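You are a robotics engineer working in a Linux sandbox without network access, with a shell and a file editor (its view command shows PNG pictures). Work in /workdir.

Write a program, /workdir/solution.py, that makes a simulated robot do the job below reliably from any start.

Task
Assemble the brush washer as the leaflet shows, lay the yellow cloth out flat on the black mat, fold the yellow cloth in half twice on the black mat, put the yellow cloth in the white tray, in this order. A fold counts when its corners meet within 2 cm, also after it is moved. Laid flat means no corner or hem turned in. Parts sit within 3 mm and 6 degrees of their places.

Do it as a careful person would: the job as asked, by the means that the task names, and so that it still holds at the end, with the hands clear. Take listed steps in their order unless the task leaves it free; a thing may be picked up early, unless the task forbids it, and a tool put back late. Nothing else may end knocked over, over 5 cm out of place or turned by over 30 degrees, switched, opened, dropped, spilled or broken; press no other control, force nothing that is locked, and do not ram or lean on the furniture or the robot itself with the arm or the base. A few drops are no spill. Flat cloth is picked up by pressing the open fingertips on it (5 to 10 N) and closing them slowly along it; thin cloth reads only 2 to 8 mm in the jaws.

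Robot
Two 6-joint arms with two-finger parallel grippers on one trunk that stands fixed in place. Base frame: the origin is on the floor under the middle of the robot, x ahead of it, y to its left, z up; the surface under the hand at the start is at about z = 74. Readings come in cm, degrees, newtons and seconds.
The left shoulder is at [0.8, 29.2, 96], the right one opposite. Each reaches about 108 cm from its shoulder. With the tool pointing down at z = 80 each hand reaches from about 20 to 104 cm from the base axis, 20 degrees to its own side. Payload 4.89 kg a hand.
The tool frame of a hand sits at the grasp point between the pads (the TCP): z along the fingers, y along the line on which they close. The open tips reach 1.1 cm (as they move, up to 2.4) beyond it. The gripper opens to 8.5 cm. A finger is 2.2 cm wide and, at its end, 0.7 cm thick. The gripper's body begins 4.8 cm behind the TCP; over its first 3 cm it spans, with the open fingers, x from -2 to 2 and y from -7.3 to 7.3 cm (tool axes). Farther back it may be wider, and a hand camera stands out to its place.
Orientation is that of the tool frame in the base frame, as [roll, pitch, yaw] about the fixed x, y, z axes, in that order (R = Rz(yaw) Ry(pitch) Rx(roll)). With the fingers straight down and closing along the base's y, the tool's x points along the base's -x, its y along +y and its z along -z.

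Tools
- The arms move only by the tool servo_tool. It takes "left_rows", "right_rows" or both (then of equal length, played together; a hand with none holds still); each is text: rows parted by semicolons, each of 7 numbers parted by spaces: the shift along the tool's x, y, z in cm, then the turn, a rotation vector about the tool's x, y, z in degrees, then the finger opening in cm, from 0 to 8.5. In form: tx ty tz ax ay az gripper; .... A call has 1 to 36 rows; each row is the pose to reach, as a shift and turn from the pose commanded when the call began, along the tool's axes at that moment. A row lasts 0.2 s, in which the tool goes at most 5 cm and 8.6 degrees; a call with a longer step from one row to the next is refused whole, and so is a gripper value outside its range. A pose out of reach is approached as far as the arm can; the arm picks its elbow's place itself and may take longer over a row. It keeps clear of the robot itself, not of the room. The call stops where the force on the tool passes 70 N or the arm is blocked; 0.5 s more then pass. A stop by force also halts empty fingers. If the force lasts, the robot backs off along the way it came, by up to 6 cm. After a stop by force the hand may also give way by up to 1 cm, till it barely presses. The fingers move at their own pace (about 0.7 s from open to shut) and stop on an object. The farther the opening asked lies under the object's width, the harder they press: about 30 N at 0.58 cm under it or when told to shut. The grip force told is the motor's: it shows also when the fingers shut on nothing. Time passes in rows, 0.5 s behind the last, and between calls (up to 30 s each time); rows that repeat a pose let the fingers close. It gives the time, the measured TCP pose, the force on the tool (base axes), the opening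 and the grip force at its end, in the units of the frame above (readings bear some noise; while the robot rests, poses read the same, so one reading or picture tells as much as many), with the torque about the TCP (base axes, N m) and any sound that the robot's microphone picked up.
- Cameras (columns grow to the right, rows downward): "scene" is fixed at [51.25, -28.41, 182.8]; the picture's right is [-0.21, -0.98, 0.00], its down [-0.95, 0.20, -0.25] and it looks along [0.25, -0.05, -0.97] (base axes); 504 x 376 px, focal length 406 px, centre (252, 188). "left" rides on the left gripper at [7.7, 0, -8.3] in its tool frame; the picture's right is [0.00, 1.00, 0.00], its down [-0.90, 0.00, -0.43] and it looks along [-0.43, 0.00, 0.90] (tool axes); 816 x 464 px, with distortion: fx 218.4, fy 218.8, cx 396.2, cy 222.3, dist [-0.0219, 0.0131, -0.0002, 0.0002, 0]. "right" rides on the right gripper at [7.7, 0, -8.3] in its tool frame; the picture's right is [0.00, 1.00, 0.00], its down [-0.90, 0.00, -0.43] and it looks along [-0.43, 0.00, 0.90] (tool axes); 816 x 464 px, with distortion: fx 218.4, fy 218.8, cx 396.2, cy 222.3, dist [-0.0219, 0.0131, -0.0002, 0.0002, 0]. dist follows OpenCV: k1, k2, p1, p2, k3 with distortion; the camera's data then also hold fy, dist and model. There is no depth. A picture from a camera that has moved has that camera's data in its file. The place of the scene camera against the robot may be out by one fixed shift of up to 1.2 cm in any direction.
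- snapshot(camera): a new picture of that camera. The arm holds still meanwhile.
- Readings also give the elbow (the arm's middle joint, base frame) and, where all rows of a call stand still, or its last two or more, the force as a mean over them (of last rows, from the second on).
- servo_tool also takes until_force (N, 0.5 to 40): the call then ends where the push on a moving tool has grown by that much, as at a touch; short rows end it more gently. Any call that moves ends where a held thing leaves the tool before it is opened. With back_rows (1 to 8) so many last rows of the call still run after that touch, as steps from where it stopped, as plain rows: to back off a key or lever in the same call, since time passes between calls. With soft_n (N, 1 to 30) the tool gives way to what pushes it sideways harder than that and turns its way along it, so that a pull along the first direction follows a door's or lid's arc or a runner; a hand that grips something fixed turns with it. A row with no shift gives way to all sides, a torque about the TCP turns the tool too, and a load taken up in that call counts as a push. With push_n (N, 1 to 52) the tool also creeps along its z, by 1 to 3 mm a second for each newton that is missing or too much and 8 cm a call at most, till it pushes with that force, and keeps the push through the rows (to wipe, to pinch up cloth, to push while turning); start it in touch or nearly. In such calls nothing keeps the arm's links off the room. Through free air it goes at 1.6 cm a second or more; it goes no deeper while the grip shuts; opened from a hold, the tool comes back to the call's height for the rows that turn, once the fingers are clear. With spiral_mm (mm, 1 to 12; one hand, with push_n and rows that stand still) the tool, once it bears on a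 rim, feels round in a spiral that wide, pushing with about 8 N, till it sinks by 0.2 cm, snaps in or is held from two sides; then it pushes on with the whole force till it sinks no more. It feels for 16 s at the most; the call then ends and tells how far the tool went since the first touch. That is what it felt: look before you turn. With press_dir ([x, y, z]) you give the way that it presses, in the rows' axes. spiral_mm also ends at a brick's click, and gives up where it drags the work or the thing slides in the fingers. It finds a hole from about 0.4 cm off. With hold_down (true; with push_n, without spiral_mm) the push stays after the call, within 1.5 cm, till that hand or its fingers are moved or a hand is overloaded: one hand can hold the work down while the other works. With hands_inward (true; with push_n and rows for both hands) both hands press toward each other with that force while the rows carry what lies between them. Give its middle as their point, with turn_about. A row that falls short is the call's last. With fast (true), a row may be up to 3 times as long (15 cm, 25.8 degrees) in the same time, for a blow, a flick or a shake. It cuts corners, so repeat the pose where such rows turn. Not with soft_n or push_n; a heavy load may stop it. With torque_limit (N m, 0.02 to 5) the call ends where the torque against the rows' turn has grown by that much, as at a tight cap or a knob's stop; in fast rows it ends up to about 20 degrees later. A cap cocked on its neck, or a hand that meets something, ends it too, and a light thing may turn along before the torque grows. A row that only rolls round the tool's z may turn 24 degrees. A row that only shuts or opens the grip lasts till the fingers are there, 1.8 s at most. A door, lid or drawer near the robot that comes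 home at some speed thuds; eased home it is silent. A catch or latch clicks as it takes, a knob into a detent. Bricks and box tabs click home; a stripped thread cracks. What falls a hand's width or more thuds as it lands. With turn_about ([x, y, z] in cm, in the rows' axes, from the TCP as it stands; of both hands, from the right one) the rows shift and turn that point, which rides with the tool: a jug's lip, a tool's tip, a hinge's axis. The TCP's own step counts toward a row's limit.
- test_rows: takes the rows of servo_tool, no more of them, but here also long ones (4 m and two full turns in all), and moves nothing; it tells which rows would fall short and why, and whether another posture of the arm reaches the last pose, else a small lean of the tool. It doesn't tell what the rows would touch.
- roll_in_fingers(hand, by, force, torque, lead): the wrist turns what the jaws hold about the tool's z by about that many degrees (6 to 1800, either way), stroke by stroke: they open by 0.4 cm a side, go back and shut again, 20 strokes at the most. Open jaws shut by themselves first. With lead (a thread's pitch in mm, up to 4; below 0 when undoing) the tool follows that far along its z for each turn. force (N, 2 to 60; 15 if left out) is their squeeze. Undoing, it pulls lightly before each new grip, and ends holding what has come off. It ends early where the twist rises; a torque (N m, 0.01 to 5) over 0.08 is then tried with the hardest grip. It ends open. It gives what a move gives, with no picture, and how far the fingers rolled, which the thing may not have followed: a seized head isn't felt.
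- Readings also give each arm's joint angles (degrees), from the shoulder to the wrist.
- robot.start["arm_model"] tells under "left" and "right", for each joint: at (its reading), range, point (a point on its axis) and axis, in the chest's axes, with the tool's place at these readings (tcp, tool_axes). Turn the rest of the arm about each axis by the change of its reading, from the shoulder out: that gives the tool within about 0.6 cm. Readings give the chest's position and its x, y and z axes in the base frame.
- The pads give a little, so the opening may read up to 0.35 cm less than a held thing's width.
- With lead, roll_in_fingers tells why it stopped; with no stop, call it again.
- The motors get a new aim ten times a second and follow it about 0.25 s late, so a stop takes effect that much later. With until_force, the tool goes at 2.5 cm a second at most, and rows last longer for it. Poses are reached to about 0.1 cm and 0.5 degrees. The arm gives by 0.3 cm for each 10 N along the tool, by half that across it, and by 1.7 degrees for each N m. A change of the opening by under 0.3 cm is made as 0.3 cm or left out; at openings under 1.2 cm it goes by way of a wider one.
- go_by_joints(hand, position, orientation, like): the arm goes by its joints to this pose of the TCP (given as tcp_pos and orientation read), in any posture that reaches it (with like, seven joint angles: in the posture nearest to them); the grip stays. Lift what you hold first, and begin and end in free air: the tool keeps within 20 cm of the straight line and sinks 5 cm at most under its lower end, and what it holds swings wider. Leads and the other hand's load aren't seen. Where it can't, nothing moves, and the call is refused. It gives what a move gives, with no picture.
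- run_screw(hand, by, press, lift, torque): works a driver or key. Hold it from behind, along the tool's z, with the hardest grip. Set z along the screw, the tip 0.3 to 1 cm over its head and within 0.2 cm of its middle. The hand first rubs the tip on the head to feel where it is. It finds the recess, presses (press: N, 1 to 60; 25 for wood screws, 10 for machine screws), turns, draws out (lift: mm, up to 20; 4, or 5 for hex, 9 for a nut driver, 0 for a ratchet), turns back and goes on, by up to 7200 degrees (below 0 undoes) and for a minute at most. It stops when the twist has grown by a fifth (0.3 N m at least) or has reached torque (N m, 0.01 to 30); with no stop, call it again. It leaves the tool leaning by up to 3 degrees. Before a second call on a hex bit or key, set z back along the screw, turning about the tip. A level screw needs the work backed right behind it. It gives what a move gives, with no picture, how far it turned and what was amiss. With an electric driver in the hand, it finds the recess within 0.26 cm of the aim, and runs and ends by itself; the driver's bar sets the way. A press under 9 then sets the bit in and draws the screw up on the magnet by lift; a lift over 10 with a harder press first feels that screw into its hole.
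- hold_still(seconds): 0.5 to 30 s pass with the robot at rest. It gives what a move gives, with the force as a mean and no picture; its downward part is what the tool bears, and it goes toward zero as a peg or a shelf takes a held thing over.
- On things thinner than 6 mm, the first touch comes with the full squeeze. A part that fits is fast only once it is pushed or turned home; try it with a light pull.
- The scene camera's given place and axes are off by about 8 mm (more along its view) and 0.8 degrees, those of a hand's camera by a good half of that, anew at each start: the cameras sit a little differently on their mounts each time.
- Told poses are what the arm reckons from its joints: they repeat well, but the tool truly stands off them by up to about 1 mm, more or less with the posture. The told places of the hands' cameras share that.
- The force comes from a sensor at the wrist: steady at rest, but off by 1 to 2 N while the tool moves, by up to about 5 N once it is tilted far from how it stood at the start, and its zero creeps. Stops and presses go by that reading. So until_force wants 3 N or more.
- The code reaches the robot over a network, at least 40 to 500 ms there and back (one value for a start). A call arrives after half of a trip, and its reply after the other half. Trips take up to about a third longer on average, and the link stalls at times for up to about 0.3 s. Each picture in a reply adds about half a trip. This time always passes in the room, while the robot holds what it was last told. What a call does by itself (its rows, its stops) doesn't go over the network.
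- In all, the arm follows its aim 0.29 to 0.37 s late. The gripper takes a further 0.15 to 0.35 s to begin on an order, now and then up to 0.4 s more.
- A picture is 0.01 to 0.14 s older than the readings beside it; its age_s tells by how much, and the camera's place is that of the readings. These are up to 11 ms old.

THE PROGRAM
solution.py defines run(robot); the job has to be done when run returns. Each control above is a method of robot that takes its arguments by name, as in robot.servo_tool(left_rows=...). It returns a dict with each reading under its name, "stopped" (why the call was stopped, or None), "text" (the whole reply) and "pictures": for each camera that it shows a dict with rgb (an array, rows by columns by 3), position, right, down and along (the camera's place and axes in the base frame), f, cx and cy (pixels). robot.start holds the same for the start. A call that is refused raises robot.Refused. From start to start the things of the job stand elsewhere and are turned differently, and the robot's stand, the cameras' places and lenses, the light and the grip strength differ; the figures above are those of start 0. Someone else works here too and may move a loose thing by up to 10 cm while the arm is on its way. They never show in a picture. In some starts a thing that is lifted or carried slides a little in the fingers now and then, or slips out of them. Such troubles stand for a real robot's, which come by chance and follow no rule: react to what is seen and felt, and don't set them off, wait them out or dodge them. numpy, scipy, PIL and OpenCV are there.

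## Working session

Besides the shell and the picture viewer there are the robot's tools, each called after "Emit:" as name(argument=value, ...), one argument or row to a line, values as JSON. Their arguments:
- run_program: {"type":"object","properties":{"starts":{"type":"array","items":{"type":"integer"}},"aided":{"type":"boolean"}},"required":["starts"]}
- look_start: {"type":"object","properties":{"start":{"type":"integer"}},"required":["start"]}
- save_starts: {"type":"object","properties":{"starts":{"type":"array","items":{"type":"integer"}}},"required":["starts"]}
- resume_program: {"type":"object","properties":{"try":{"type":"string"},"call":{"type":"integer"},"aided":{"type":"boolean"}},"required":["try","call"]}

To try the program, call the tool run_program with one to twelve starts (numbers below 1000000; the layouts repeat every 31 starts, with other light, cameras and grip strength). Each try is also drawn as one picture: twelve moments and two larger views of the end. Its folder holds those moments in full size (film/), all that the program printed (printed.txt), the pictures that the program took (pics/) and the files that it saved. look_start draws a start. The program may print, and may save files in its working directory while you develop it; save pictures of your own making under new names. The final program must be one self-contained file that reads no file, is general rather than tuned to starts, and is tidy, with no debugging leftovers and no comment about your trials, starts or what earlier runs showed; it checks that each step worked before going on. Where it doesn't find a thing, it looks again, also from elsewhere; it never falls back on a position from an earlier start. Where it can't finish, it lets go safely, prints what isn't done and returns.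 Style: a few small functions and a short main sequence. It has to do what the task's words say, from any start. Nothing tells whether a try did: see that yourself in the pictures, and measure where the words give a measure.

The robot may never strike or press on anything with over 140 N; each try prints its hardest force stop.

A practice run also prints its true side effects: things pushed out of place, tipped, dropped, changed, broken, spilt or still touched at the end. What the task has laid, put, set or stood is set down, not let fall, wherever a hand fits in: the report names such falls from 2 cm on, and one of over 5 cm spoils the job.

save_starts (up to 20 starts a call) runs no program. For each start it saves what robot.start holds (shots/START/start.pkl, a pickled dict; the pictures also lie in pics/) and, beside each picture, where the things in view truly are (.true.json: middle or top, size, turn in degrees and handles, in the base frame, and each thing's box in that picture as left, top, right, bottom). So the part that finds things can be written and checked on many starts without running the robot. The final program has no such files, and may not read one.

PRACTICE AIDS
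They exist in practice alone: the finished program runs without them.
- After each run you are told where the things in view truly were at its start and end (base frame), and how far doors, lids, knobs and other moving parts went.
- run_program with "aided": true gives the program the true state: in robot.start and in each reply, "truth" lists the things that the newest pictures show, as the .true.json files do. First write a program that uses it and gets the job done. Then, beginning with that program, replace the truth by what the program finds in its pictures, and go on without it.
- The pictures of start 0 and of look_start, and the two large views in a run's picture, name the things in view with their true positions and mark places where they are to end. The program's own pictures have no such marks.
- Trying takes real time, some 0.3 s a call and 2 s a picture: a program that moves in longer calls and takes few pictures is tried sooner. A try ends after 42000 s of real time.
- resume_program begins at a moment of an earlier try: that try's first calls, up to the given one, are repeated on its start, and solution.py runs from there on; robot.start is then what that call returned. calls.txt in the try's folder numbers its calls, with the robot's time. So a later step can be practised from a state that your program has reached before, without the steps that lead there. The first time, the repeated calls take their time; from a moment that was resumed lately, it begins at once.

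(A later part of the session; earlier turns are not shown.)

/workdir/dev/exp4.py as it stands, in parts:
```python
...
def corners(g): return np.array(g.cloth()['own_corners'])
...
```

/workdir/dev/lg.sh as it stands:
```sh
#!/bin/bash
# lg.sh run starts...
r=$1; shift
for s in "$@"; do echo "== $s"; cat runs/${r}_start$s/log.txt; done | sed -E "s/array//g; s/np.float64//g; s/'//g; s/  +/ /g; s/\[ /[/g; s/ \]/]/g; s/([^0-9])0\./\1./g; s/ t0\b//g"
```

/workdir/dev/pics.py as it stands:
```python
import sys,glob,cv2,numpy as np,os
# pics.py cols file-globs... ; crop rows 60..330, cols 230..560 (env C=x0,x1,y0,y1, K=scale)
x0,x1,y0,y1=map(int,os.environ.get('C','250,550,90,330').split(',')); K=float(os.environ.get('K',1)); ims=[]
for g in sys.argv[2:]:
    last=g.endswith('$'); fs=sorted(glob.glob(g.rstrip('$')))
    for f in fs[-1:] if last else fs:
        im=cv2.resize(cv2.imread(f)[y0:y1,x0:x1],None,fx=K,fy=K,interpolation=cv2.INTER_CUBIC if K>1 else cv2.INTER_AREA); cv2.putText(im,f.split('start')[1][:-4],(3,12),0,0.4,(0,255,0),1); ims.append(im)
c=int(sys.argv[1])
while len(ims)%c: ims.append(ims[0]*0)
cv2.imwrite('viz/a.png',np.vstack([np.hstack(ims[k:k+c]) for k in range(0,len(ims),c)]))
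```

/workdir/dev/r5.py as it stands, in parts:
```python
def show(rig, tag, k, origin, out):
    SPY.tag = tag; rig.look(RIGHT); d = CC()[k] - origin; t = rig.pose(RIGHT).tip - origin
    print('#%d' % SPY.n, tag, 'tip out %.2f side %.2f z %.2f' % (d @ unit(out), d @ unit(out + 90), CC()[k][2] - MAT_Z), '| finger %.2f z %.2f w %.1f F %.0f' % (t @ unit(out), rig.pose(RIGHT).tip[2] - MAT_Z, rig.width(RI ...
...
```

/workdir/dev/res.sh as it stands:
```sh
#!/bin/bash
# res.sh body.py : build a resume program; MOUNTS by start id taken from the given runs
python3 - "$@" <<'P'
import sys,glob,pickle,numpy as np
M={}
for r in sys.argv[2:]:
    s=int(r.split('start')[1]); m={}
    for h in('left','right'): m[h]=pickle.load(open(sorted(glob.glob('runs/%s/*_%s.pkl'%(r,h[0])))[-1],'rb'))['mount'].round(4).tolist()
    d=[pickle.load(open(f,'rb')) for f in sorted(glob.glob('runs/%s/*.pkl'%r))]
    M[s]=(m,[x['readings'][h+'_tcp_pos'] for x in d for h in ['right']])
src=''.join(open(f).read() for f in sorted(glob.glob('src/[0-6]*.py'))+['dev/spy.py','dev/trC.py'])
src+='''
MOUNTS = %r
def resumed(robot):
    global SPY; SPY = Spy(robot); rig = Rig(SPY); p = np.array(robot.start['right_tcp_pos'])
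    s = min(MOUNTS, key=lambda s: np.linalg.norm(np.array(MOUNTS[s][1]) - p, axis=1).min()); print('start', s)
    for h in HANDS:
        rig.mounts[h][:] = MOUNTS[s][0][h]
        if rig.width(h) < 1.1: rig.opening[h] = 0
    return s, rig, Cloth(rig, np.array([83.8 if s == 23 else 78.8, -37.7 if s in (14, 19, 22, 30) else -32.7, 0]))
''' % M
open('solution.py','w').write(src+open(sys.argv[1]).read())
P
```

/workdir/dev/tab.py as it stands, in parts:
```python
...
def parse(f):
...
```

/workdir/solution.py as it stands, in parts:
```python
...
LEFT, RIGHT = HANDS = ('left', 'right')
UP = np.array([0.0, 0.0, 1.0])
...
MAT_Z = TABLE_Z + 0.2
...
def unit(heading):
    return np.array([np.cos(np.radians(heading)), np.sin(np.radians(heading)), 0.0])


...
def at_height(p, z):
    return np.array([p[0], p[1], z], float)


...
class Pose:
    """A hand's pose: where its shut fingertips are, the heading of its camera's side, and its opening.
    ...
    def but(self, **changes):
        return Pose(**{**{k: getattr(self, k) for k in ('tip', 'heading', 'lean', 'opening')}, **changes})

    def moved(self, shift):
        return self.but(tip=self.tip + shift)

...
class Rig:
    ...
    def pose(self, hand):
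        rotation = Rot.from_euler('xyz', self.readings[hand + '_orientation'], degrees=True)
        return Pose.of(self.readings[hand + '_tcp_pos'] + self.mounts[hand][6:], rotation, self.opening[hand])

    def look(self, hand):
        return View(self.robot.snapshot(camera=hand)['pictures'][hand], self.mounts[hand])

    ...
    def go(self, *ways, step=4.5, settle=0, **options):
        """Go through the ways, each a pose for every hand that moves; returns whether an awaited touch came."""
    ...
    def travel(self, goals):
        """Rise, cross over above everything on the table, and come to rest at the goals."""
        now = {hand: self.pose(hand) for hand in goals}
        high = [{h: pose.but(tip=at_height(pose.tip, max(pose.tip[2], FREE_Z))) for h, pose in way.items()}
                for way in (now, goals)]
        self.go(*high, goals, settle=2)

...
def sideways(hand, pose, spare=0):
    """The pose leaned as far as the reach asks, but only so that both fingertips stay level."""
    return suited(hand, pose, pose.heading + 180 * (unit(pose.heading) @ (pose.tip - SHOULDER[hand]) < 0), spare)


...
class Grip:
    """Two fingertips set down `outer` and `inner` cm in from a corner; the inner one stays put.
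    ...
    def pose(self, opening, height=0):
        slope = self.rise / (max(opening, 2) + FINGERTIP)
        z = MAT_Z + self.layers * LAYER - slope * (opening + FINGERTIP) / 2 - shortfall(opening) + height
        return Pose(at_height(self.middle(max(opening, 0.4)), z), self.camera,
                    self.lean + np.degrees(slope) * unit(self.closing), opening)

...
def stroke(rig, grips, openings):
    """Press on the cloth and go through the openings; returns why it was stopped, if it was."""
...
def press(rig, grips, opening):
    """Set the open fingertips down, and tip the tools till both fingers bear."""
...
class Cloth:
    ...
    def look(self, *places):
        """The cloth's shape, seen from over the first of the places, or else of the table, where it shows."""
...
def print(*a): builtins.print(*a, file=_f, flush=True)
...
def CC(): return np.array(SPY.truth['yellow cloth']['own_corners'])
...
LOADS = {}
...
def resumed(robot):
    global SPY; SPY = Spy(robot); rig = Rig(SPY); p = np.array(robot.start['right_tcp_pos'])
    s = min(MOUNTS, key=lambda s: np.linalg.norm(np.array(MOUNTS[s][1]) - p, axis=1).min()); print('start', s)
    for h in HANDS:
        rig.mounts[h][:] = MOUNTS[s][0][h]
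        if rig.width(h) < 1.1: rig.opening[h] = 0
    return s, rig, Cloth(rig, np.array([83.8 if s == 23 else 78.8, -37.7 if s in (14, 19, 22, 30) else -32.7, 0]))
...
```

```bash
cd /workdir; dev/lg.sh 026 24 | cut -c1-170
```

```text
== 24
start 24
#2 t120 look open .99 share 1.02 sides [29.6 29.5 29.6 29.8] miss [.3 .4 .1 1.6] true [.3 .5 .6 2.2] z [.1 .8 1.2 1.] [0 1 2 3]
#4 poised tip out -2.25 side -.48 z 1.00 | finger -2.47 z 1.88 w .0 F 0
#6 low tip out -2.53 side -.49 z .40 | finger -3.18 z .64 w .0 F 0
#8 pressed tip out -2.53 side -.49 z .20 | finger -3.15 z .36 w .0 F 6
#10 drawn tip out .02 side -.53 z .10 | finger -.68 z .37 w .0 F 5
#12 held tip out .02 side -.53 z .10 | finger -.65 z .35 w .0 F 12
#14 lifted tip out -.05 side -.61 z .90 | finger -.55 z 2.63 w .0 F -0
#16 t143 look open 1.00 share 1.03 sides [29.6 29.6 30.1 29.9] miss [.1 .4 .1 1.4] true [.2 .5 .5 2.1] z [.1 .9 1.1 .9] [0 1 2 3]
#20 poised tip out -.49 side .04 z .90 | finger -1.09 z 1.59 w .0 F 0
#22 pressed tip out -.29 side .27 z .00 | finger -1.04 z .26 w .0 F 5
#24 held tip out -.29 side .27 z .00 | finger -1.04 z .25 w .0 F 11
#26 lifted tip out -.42 side .12 z .80 | finger -1.05 z 2.44 w .0 F -0
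#28 t166 look open 1.00 share 1.03 sides [29.6 29.6 30.1 29.9] miss [.2 .4 .1 1.4] true [.2 .4 .5 2.1] z [.1 .8 1.1 .9] [0 1 2 3]
```

```bash
cd /workdir && python - <<'E'
s=open('dev/r5.py').read().split('def run')[0]
s+='''def close(rig, c, tag):
    for heading, lean in ((100, 30), (250, 25)):
        rig.travel({RIGHT: Pose(at_height(c - 3 * unit(heading), MAT_Z + 2.2), heading, -lean * unit(heading), 8.5)}); SPY.tag = tag; rig.look(RIGHT)
def run(robot):
    s, rig, cloth = resumed(robot)
    try:
        shape = cloth.look(); c, out = shape.corners[3], shape.outward[3]; u = unit(out); tip = at_height(CC()[3], MAT_Z); print(shape.tips[3] - tip)
        close(rig, tip, 'sideA')
        grip = Grip(RIGHT, tip, out + 180, 180, outer=0.6, inner=5.1); grip.lean = sideways(RIGHT, grip.pose(8).but(lean=(0, 0, 0)), 1).lean
        rig.travel({RIGHT: grip.pose(4.5, 3)}); press(rig, {RIGHT: grip}, 4.5); show(rig, 'pressed %s' % LOADS, 3, c, out)
        for a in (4.9, 6.1, 7.3):
            stroke(rig, {RIGHT: grip}, [a, a + 0.4, a + 0.8]); show(rig, 'open', 3, c, out); print(CC()[0])
        rig.go({RIGHT: rig.pose(RIGHT).moved(3 * UP)}, step=1); show(rig, 'lifted', 3, c, out)
        shape = cloth.look(); close(rig, CC()[3], 'sideB')
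    except Failed as e: print('GAVE UP', e)
    except Exception: print('CRASH', traceback.format_exc()[-400:])
'''
s=s.replace("SPY.tag = tag; rig.look(RIGHT); d =","SPY.tag = tag.split()[0]; rig.look(RIGHT); d =")
open('dev/r7.py','w').write(s)
E
dev/res.sh dev/r7.py 023_start24 && python -c "import ast;ast.parse(open('solution.py').read())" && grep -c "def close" solution.py
```

```text
1
```

Emit:
resume_program(
  try="023_start24",
  call=60,
  aided=true,
)

```text
start 24: the program ran to its end; ended at 169 s after 28 calls; force stops 0; side effects: none; picture: runs/027_start24/film.png
truly, at the start (base frame, cm): brush washer base middle [62.8, -8.1, 75.1], turned -179.0 degrees; rinsing tank middle [79.1, -2.5, 76.2], turned -82.0 degrees; scrubbing plate middle [69.9, 11.1, 76.9], turned 108.0 degrees; notched brush rest middle [69.4, 0.4, 76.0], turned 97.0 degrees; yellow cloth middle [79.3, -35.6, 76.0], its own corners [[78.9, -32.8, 74.6], [84.4, -36.6, 74.3], [73.1, -44.7, 74.3], [66.3, -28.5, 74.4]], 33% lying open; black mat top [78.8, -32.7, 74.2], turned -90.0 degrees; white tray top [81.8, -70.2, 74.4], turned -83.0 degrees; white tray middle [81.8, -70.2, 75.0], turned -83.0 degrees
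truly, at the end (base frame, cm): brush washer base middle [62.8, -8.1, 75.1], turned -179.0 degrees; rinsing tank middle [79.1, -2.5, 76.2], turned -82.0 degrees; scrubbing plate middle [69.9, 11.1, 76.9], turned 108.0 degrees; notched brush rest middle [69.4, 0.4, 76.0], turned 97.0 degrees; yellow cloth middle [76.9, -28.5, 74.3], its own corners [[62.8, -13.2, 74.3], [62.0, -42.2, 75.0], [90.2, -43.4, 75.4], [91.4, -15.6, 75.1]], 99% lying open; black mat top [78.8, -32.7, 74.2], turned -90.0 degrees; white tray top [81.8, -70.2, 74.4], turned -83.0 degrees; brush washer leaflet middle [111.2, -19.9, 87.3], turned -84.0 degrees
```

```bash
cd /workdir; dev/lg.sh 027 24 | cut -c1-170; C=310,490,110,270 K=1.9 python dev/pics.py 4 'runs/027_start24/*side*.jpg'
```

```text
== 24
start 24
#2 t120 look open .99 share 1.02 sides [29.6 29.5 29.6 29.8] miss [.3 .3 .1 1.6] true [.3 .5 .6 2.2] z [.1 .8 1.2 1.] [0 1 2 3]
[.42 .52 .15]
#14 pressed {right: [.00:-.7, -.08:-.6, -.13:.6, -.09:-.1]} tip out -2.32 side -.42 z .10 | finger -5.12 z .13 w 4.5 F 7
#16 open tip out -2.04 side -.41 z .90 | finger -4.68 z -.14 w 5.8 F 8
[62.8 -13.2 74.3]
#18 open tip out -1.90 side -.41 z .90 | finger -3.90 z -.44 w 7.0 F 6
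[62.8 -13.2 74.3]
#20 open tip out -1.90 side -.41 z .90 | finger -3.29 z -.86 w 8.2 F 7
[62.8 -13.2 74.3]
#22 lifted tip out -1.90 side -.41 z .90 | finger -3.15 z 1.83 w 8.2 F -0
#24 t156 look open .99 share 1.02 sides [29.5 29.6 29.6 29.7] miss [.2 .4 .1 1.2] true [.2 .5 .7 1.9] z [.1 .8 1.2 .9] [0 1 2 3]
```

View /workdir/viz/a.png

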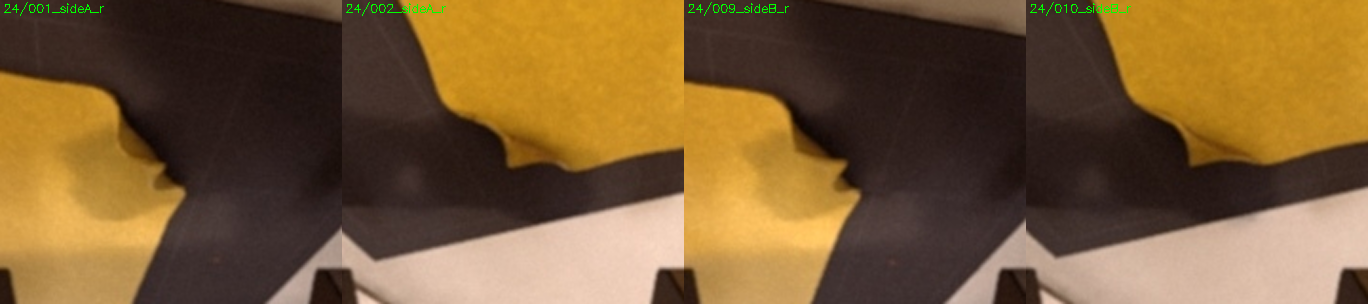

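```bash
cd /workdir && C=240,620,90,270 K=1.7 python dev/pics.py 2 'runs/017_start2/*side_r.jpg' 'runs/017_start24/*side_r.jpg'  'runs/017_start14/*side_r.jpg' 'runs/017_start20/*side_r.jpg'; cp viz/a.png viz/b.png; R=runs/023_start; C=200,600,60,340 K=0.8 python dev/pics.py 4 ${R}21/049_laid_l.jpg ${R}21/050_laid_r.jpg ${R}21/051_look_r.jpg ${R}21/052_tapped_r.jpg; python -c "
import cv2,numpy as np
a,b=cv2.imread('viz/a.png'),cv2.imread('viz/b.png'); w=min(a.shape[1],b.shape[1]); cv2.imwrite('viz/a.png',np.vstack([b[:,:w],a[:,:w]]))"
```

```text
(no output)
```

View /workdir/viz/a.png

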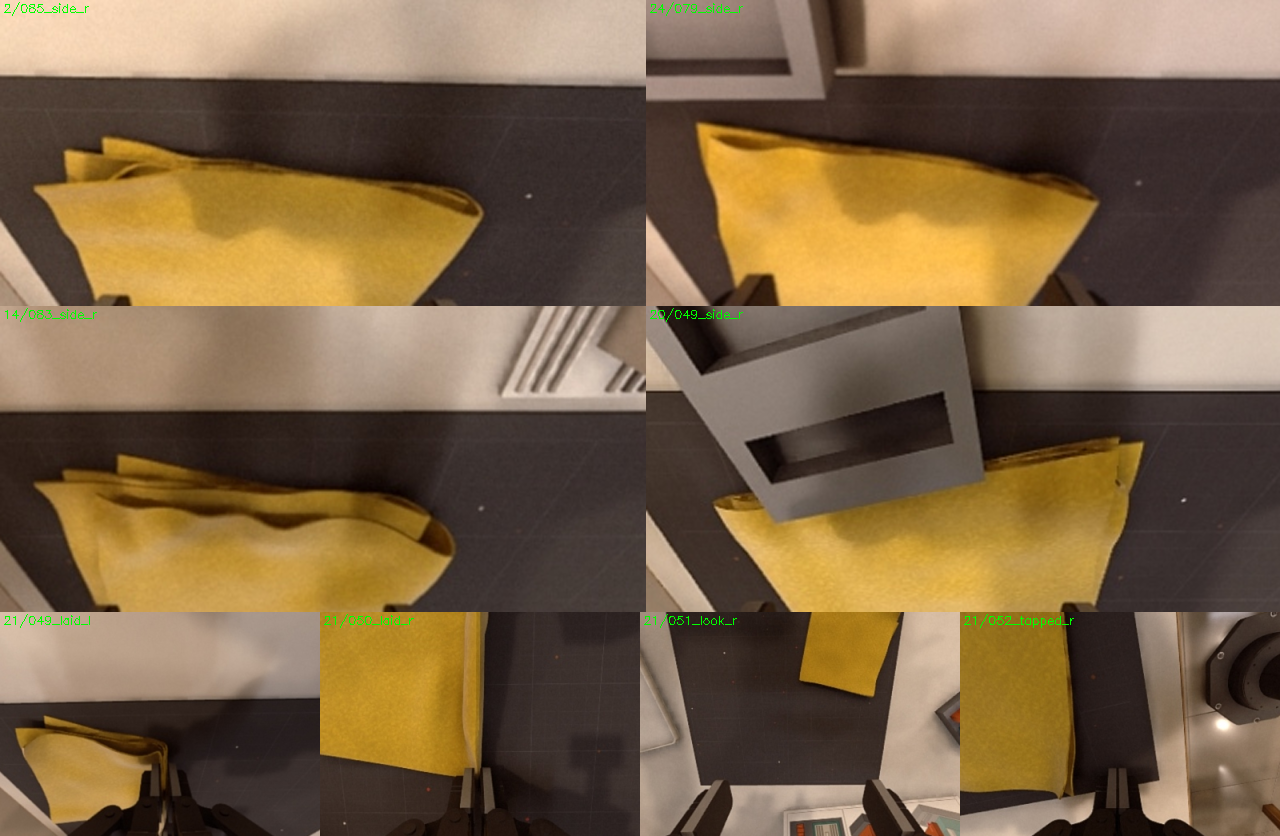

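```bash
cd /workdir; wc -l src/*.py; cat src/00_head.py src/10_view.py src/15_rig.py
```

```text
   46 src/00_head.py
  136 src/10_view.py
  169 src/15_rig.py
  138 src/20_parts_vision.py
  261 src/30_assembly.py
   64 src/40_cloth_vision.py
  194 src/50_pinch.py
  248 src/60_cloth.py
   12 src/90_main.py
 1268 total
"""Assemble the brush washer, lay the cloth flat, fold it twice and put it in the tray.

Lengths are in cm and angles in degrees, in the base frame; a heading is an angle about z.
"""
import contextlib
import itertools
import re

import cv2
import numpy as np
from scipy.optimize import least_squares
from scipy.spatial.transform import Rotation as Rot

LEFT, RIGHT = HANDS = ('left', 'right')
UP = np.array([0.0, 0.0, 1.0])
TABLE_Z = 74.0
MAT_Z = TABLE_Z + 0.2
MAT_SIZE = np.array([40.0, 42.0])


class Failed(Exception):
    """A step did not work out."""


def unit(heading):
    return np.array([np.cos(np.radians(heading)), np.sin(np.radians(heading)), 0.0])


def heading_of(v):
    return np.degrees(np.arctan2(v[1], v[0]))


def wrap(angle, period=360):
    return (angle + period / 2) % period - period / 2


def spin(heading):
    return Rot.from_euler('z', heading, degrees=True)


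def at_height(p, z):
    return np.array([p[0], p[1], z], float)


def apart(a, b):
    return np.hypot(a[0] - b[0], a[1] - b[1])


# ---------------------------------------------------------------- pictures

class View:
    """A hand camera's picture. `mount` holds the camera's shift and turn on its hand, and the arm's shift."""
    CLEAR_ROWS = 258

    def __init__(self, picture, mount):
        self.rgb = np.asarray(picture['rgb'], np.float32)
        self.told = np.array(picture['position'], float)
        self.told_axes = np.array([picture[k] for k in ('right', 'down', 'along')], float).T
        self.focal = np.array([picture['f'], picture['fy']])
        self.centre = np.array([picture['cx'], picture['cy']])
        self.dist = np.array(picture['dist'], float)
        self.mount = mount

    @property
    def eye(self):
        return self.told + self.told_axes @ self.mount[:3] + self.mount[6:]

    @property
    def axes(self):
        return self.told_axes @ Rot.from_rotvec(self.mount[3:6], degrees=True).as_matrix()

    def pixels(self, points):
        q = (np.asarray(points, float) - self.eye) @ self.axes
        x, y = np.moveaxis(np.clip(q[..., :2] / np.maximum(q[..., 2:], 1e-3), -3, 3), -1, 0)
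        k1, k2, p1, p2, k3 = self.dist
        r2 = x * x + y * y
        k = 1 + r2 * (k1 + r2 * (k2 + r2 * k3))
        bent = [x * k + 2 * p1 * x * y + p2 * (r2 + 2 * x * x), y * k + p1 * (r2 + 2 * y * y) + 2 * p2 * x * y]
        return np.stack(bent, -1) * self.focal + self.centre

    def clear(self, uv, margin=2):
        """Which pixels lie in the picture and clear of the open gripper."""
        u, v = uv[..., 0], uv[..., 1]
        return (u > margin) & (u < self.rgb.shape[1] - 1 - margin) & (v > margin) & (v < self.CLEAR_ROWS - margin)

    def colours(self, uv):
        return cv2.remap(self.rgb, uv.astype(np.float32), None, cv2.INTER_LINEAR)

    def normals(self, points, along):
        """Pixels of points on edges, and the edges' unit normals in the picture."""
        uv = self.pixels(points)
        t = self.pixels(points + 0.05 * along) - uv
        return uv, t[:, ::-1] * [1, -1] / (np.linalg.norm(t, axis=1, keepdims=True) + 1e-9)

    def profiles(self, uv, normals, reach):
        offsets = np.arange(-reach, reach + 0.1, 0.5)
        return offsets, self.colours(uv[:, None] + offsets[:, None] * normals[:, None])


class Plan:
    """A square-celled map of a level plane; rows run along x and columns along y."""

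    def __init__(self, low, high, z, cell):
        self.low, self.cell = np.array(low[:2], float), cell
        x, y = np.meshgrid(np.arange(low[0], high[0], cell), np.arange(low[1], high[1], cell), indexing='ij')
        self.points = np.stack([x, y, np.full_like(x, z)], -1)

    def draw(self, view):
        uv = view.pixels(self.points)
        return view.colours(uv), view.clear(uv)


def peaks(strength, offsets):
    """Offset of each row's highest value, to a fraction of a step."""
    k = np.clip(strength.argmax(1), 1, strength.shape[1] - 2)
    a, b, c = (strength[np.arange(len(k)), k + i] for i in (-1, 0, 1))
    return offsets[k] + np.clip((a - c) / (2 * (a - 2 * b + c) - 1e-9), -1, 1) * (offsets[1] - offsets[0])


def mat_rim(mat, eye=None):
    """Points round the mat (x, y, heading), with the rim's direction and the outward direction at each."""
    points, along, outward = [], [], []
    for k in range(4):
        out, side = unit(mat[2] + 90 * k), unit(mat[2] + 90 * k + 90)
        middle = at_height(mat, MAT_Z) + out * MAT_SIZE[k % 2] / 2
        if eye is not None and (eye - middle) @ out > 0:
            middle[2] = TABLE_Z
        s = np.linspace(-0.48, 0.48, 40) * MAT_SIZE[1 - k % 2]
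        points.append(middle + s[:, None] * side)
        along += [side] * len(s)
        outward += [out] * len(s)
    return np.vstack(points), np.array(along), np.array(outward)


def find_mat(view):
    """The mat's rough place: the rectangle that is darkest inside its rim and brightest outside."""
    plan = Plan((40, -85), (125, 20), MAT_Z, 0.5)
    rgb, seen = plan.draw(view)
    light = np.log(rgb.min(2) + 10)
    light = np.where(seen, light - np.median(light[seen]), 0).astype(np.float32)
    best = (0.3, None)
    for turn in range(-44, 46, 2):
        points, _, outward = mat_rim((0, 0, turn))
        kernel = np.zeros((129, 129), np.float32)
        for side in (-1, 1):
            np.add.at(kernel, tuple(np.rint((points + 0.8 * side * outward)[:, :2] / plan.cell + 64).astype(int).T), side)
        score = cv2.filter2D(light, -1, kernel / len(points), borderType=cv2.BORDER_CONSTANT)
        if score.max() > best[0]:
            best = (score.max(), np.append(plan.points.reshape(-1, 3)[score.argmax(), :2], turn))
    return best[1]


def rim_pixels(view, mat, reach):
    """Where the mat's rim shows: which rim points, their pixels and the rim's normals there."""
    points, along, outward = mat_rim(mat, view.eye)
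    uv, normals = view.normals(points, along)
    normals *= np.sign(((view.pixels(points + 0.05 * outward) - uv) * normals).sum(1))[:, None]
    offsets, rgb = view.profiles(uv, normals, reach + 2)
    light = rgb.mean(2)
    shift = peaks(light[:, 4:] - light[:, :-4], offsets[2:-2])
    uv = uv + shift[:, None] * normals
    inside, outside = (view.colours((uv + side * 3 * normals)[None])[0] for side in (-1, 1))
    good = view.clear(uv, 5) & (abs(shift) < reach - 0.5) & (outside.min(1) > 1.4 * inside.max(1) + 10)
    return good, uv[good], normals[good]


def calibrate(views, mounts, mat):
    """Fit both cameras' mounts and the mat's place to the mat's rim in all views; returns the mat."""
    def misfit(x, found):
        mounts[LEFT][:], mounts[RIGHT][:] = x[3:12], x[12:]
        errors = [((view.pixels(mat_rim(x[:3], view.eye)[0][good]) - uv) * normals).sum(1)
                  for view, (good, uv, normals) in zip(views, found)]
        return np.concatenate(errors + [x[3:] * np.tile([1, 1, 1, 1.5, 1.5, 1.5, 3, 3, 4], 2)])

    x = np.concatenate([mat, mounts[LEFT], mounts[RIGHT]])
    for reach in (12, 5, 3):
        found = [rim_pixels(view, x[:3], reach) for view in views]
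        x = least_squares(misfit, x, args=(found,), loss='cauchy', f_scale=reach / 6).x
        errors = misfit(x, found)
    if len(errors) < 40 * len(views) or np.median(abs(errors)) > 0.6:
        raise Failed('the cameras could not be set against the mat')
    return x[:3]


# ---------------------------------------------------------------- moving the hands

SHOULDER = {LEFT: np.array([6.0, 42.0, 96.0]), RIGHT: np.array([6.0, -42.0, 96.0])}
FINGER = 2.37
FULL_STRETCH, FULL_ROLL = 80.0, 170.0
FREE_Z = TABLE_Z + 12


def tilt(lean):
    return Rot.from_rotvec([lean[1], -lean[0], 0], degrees=True)


class Pose:
    """A hand's pose: where its shut fingertips are, the heading of its camera's side, and its opening.

    `lean` is a level vector, in degrees, toward which the fingers are tipped from straight down.
    """

    def __init__(self, tip, heading, lean=(0, 0, 0), opening=0.0):
        self.tip, self.heading, self.lean, self.opening = np.array(tip, float), heading, np.array(lean, float), opening
        self.rotation = tilt(self.lean) * Rot.from_euler('xz', [180, heading], degrees=True)
        x, _, z = self.rotation.as_matrix().T
        self.tcp = self.tip - FINGER * z + 1.1 * abs(x[2]) * UP

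    @staticmethod
    def of(tcp, rotation, opening):
        x, _, z = rotation.as_matrix().T
        lean = np.degrees(np.arccos(np.clip(-z[2], -1, 1))) * unit(heading_of(z))
        return Pose(tcp + FINGER * z - 1.1 * abs(x[2]) * UP, heading_of(tilt(lean).inv().apply(x)), lean, opening)

    def but(self, **changes):
        return Pose(**{**{k: getattr(self, k) for k in ('tip', 'heading', 'lean', 'opening')}, **changes})

    def moved(self, shift):
        return self.but(tip=self.tip + shift)

    def backed(self, distance):
        return self.moved(self.rotation.apply([0, 0, -distance]))

    def toward(self, goal, share):
        mixed = (getattr(self, k) * (1 - share) + getattr(goal, k) * share for k in ('tip', 'heading', 'lean'))
        return Pose(*mixed, goal.opening)


def arm_at(hand, pose):
    """How far the arm is stretched, how far its wrist is rolled, and the camera's heading with no roll."""
    x, _, z = pose.rotation.as_matrix().T
    wrist = pose.tcp - 24.2 * z - SHOULDER[hand]
    swing = heading_of(wrist) + np.degrees(np.arcsin(13.4 / np.hypot(*wrist[:2]))) * (1 if hand == LEFT else -1)
    link = np.cross(z, unit(swing + 90))
    link /= np.linalg.norm(link)
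    forearm = wrist - 10 * link
    return np.hypot(forearm @ unit(swing), forearm[2]), heading_of([-x @ link, np.cross(link, x) @ z]), swing + 180


def reaches(hand, pose):
    stretch, roll, _ = arm_at(hand, pose)
    return stretch < FULL_STRETCH and abs(roll) < FULL_ROLL


def suited(hand, pose, toward=None, spare=0):
    """The pose leaned outward as far as the reach asks, with its heading counted as the wrist rolls."""
    toward = heading_of(pose.tip - SHOULDER[hand]) if toward is None else toward
    for extra in range(50):
        leaned = pose.but(lean=pose.lean + extra * unit(toward))
        stretch, roll, home = arm_at(hand, leaned)
        if stretch + spare < FULL_STRETCH + 0.6:
            return leaned.but(heading=home + roll + wrap(pose.heading - home - roll))
    raise Failed(f'the {hand} hand cannot reach {pose.tip.round()}')


def other(hand):
    return LEFT if hand == RIGHT else RIGHT


class Rig:
    """The robot, with its latest readings and what is known about its cameras."""

    def __init__(self, robot):
        self.robot, self.readings = robot, robot.start
        self.mounts = {hand: np.zeros(9) for hand in HANDS}
        self.opening = {hand: float(np.clip(self.width(hand), 0, 8.5)) for hand in HANDS}

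    def width(self, hand):
        return self.readings[hand + '_grip_width']

    def wrench(self, hand):
        return np.array([self.readings[hand + '_ft_force'], self.readings[hand + '_moment']])

    def pose(self, hand):
        rotation = Rot.from_euler('xyz', self.readings[hand + '_orientation'], degrees=True)
        return Pose.of(self.readings[hand + '_tcp_pos'] + self.mounts[hand][6:], rotation, self.opening[hand])

    def look(self, hand):
        return View(self.robot.snapshot(camera=hand)['pictures'][hand], self.mounts[hand])

    def play(self, rows, **options):
        """One call through a list of poses for each hand; returns why it was stopped, if it was."""
        for hand, poses in rows.items():
            now = self.pose(hand)
            back = now.rotation.inv()
            numbers = [(*back.apply(p.tcp - now.tcp), *(back * p.rotation).as_rotvec(degrees=True), p.opening)
                       for p in poses]
            options[hand + '_rows'] = ';'.join(' '.join(f'{n:.3f}' for n in row) for row in numbers)
        try:
            self.readings = self.robot.servo_tool(**options)
        except self.robot.Refused as refusal:
            raise Failed(f'a move was refused: {refusal}')
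        self.opening.update({hand: poses[-1].opening for hand, poses in rows.items()})
        return self.readings['stopped']

    def go(self, *ways, step=4.5, settle=0, **options):
        """Go through the ways, each a pose for every hand that moves; returns whether an awaited touch came."""
        last = {hand: suited(hand, self.pose(hand)) for hand in ways[0]}
        rows = []
        for way in ways:
            goal = {hand: suited(hand, way[hand]) for hand in last}
            turn = max(abs(goal[h].heading - last[h].heading) + np.linalg.norm(goal[h].lean - last[h].lean) for h in last)
            shift = max(np.linalg.norm(goal[h].tip - last[h].tip) for h in last)
            count = int(max(turn / 8, shift / step)) + 1
            rows += [{h: last[h].toward(goal[h], (k + 1) / count) for h in last} for k in range(count)]
            last = goal
        rows += [last] * settle
        for first in range(0, len(rows), 36):
            part, widths = rows[first:first + 36], {hand: self.width(hand) for hand in last}
            stopped = self.play({hand: [row[hand] for row in part] for hand in last}, **options) or ''
            if 'as much as was asked' in stopped:
                return True
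            if 'left the tool' in stopped and all(self.width(hand) > widths[hand] - 0.15 for hand in last):
                rest = rows[first + int(re.search(r'row (\d+)', stopped)[1]):]
                return bool(rest) and self.go(*rest, step=step, **options)
            if stopped or max(np.linalg.norm(self.pose(h).tip - part[-1][h].tip) for h in last) > 1.5:
                raise Failed(stopped or 'a hand fell short of its pose')
        return False

    def travel(self, goals):
        """Rise, cross over above everything on the table, and come to rest at the goals."""
        now = {hand: self.pose(hand) for hand in goals}
        high = [{h: pose.but(tip=at_height(pose.tip, max(pose.tip[2], FREE_Z))) for h, pose in way.items()}
                for way in (now, goals)]
        self.go(*high, goals, settle=2)

    def look_from(self, hand, tip, heading, lean=(0, 0, 0)):
        self.travel({hand: Pose(tip, heading, lean, 8.5), other(hand): PARKED[other(hand)]})
        return self.look(hand)

    def set_opening(self, hand, opening):
        self.play({hand: [self.pose(hand).but(opening=opening)] * 2})


PARKED = {LEFT: Pose((52, 38, 98), 160, opening=8.5), RIGHT: Pose((60, -55, 98), 190, opening=8.5)}


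def survey(rig):
    """Find the mat and set both cameras against it; returns the mat and the views of the parts beside it."""
    for place in ((79, -33, 100), (72, -20, 108), (72, -48, 108)):
        views = [rig.look_from(RIGHT, place, 180)]
        mat = find_mat(views[0])
        if mat is not None:
            break
    else:
        raise Failed('the black mat was not found')
    stops = [(RIGHT, -6, -6, 18, 100), (RIGHT, -4, 8, 23, 310), (RIGHT, -8, 26, 13, 190), (RIGHT, -8, 30, 15, 270),
             (RIGHT, 7, 30, 17, 250), (LEFT, 6, 34, 16, 90), (LEFT, -9, 34, 15, 90), (LEFT, -10, 28, 21, 20),
             (LEFT, -10, 20, 13, 110), (LEFT, -8, 26, 24, 190)]
    views += [rig.look_from(hand, (mat[0] + x, mat[1] + y, TABLE_Z + z), heading) for hand, x, y, z, heading in stops]
    return calibrate(views, rig.mounts, mat), views[4:8]
```

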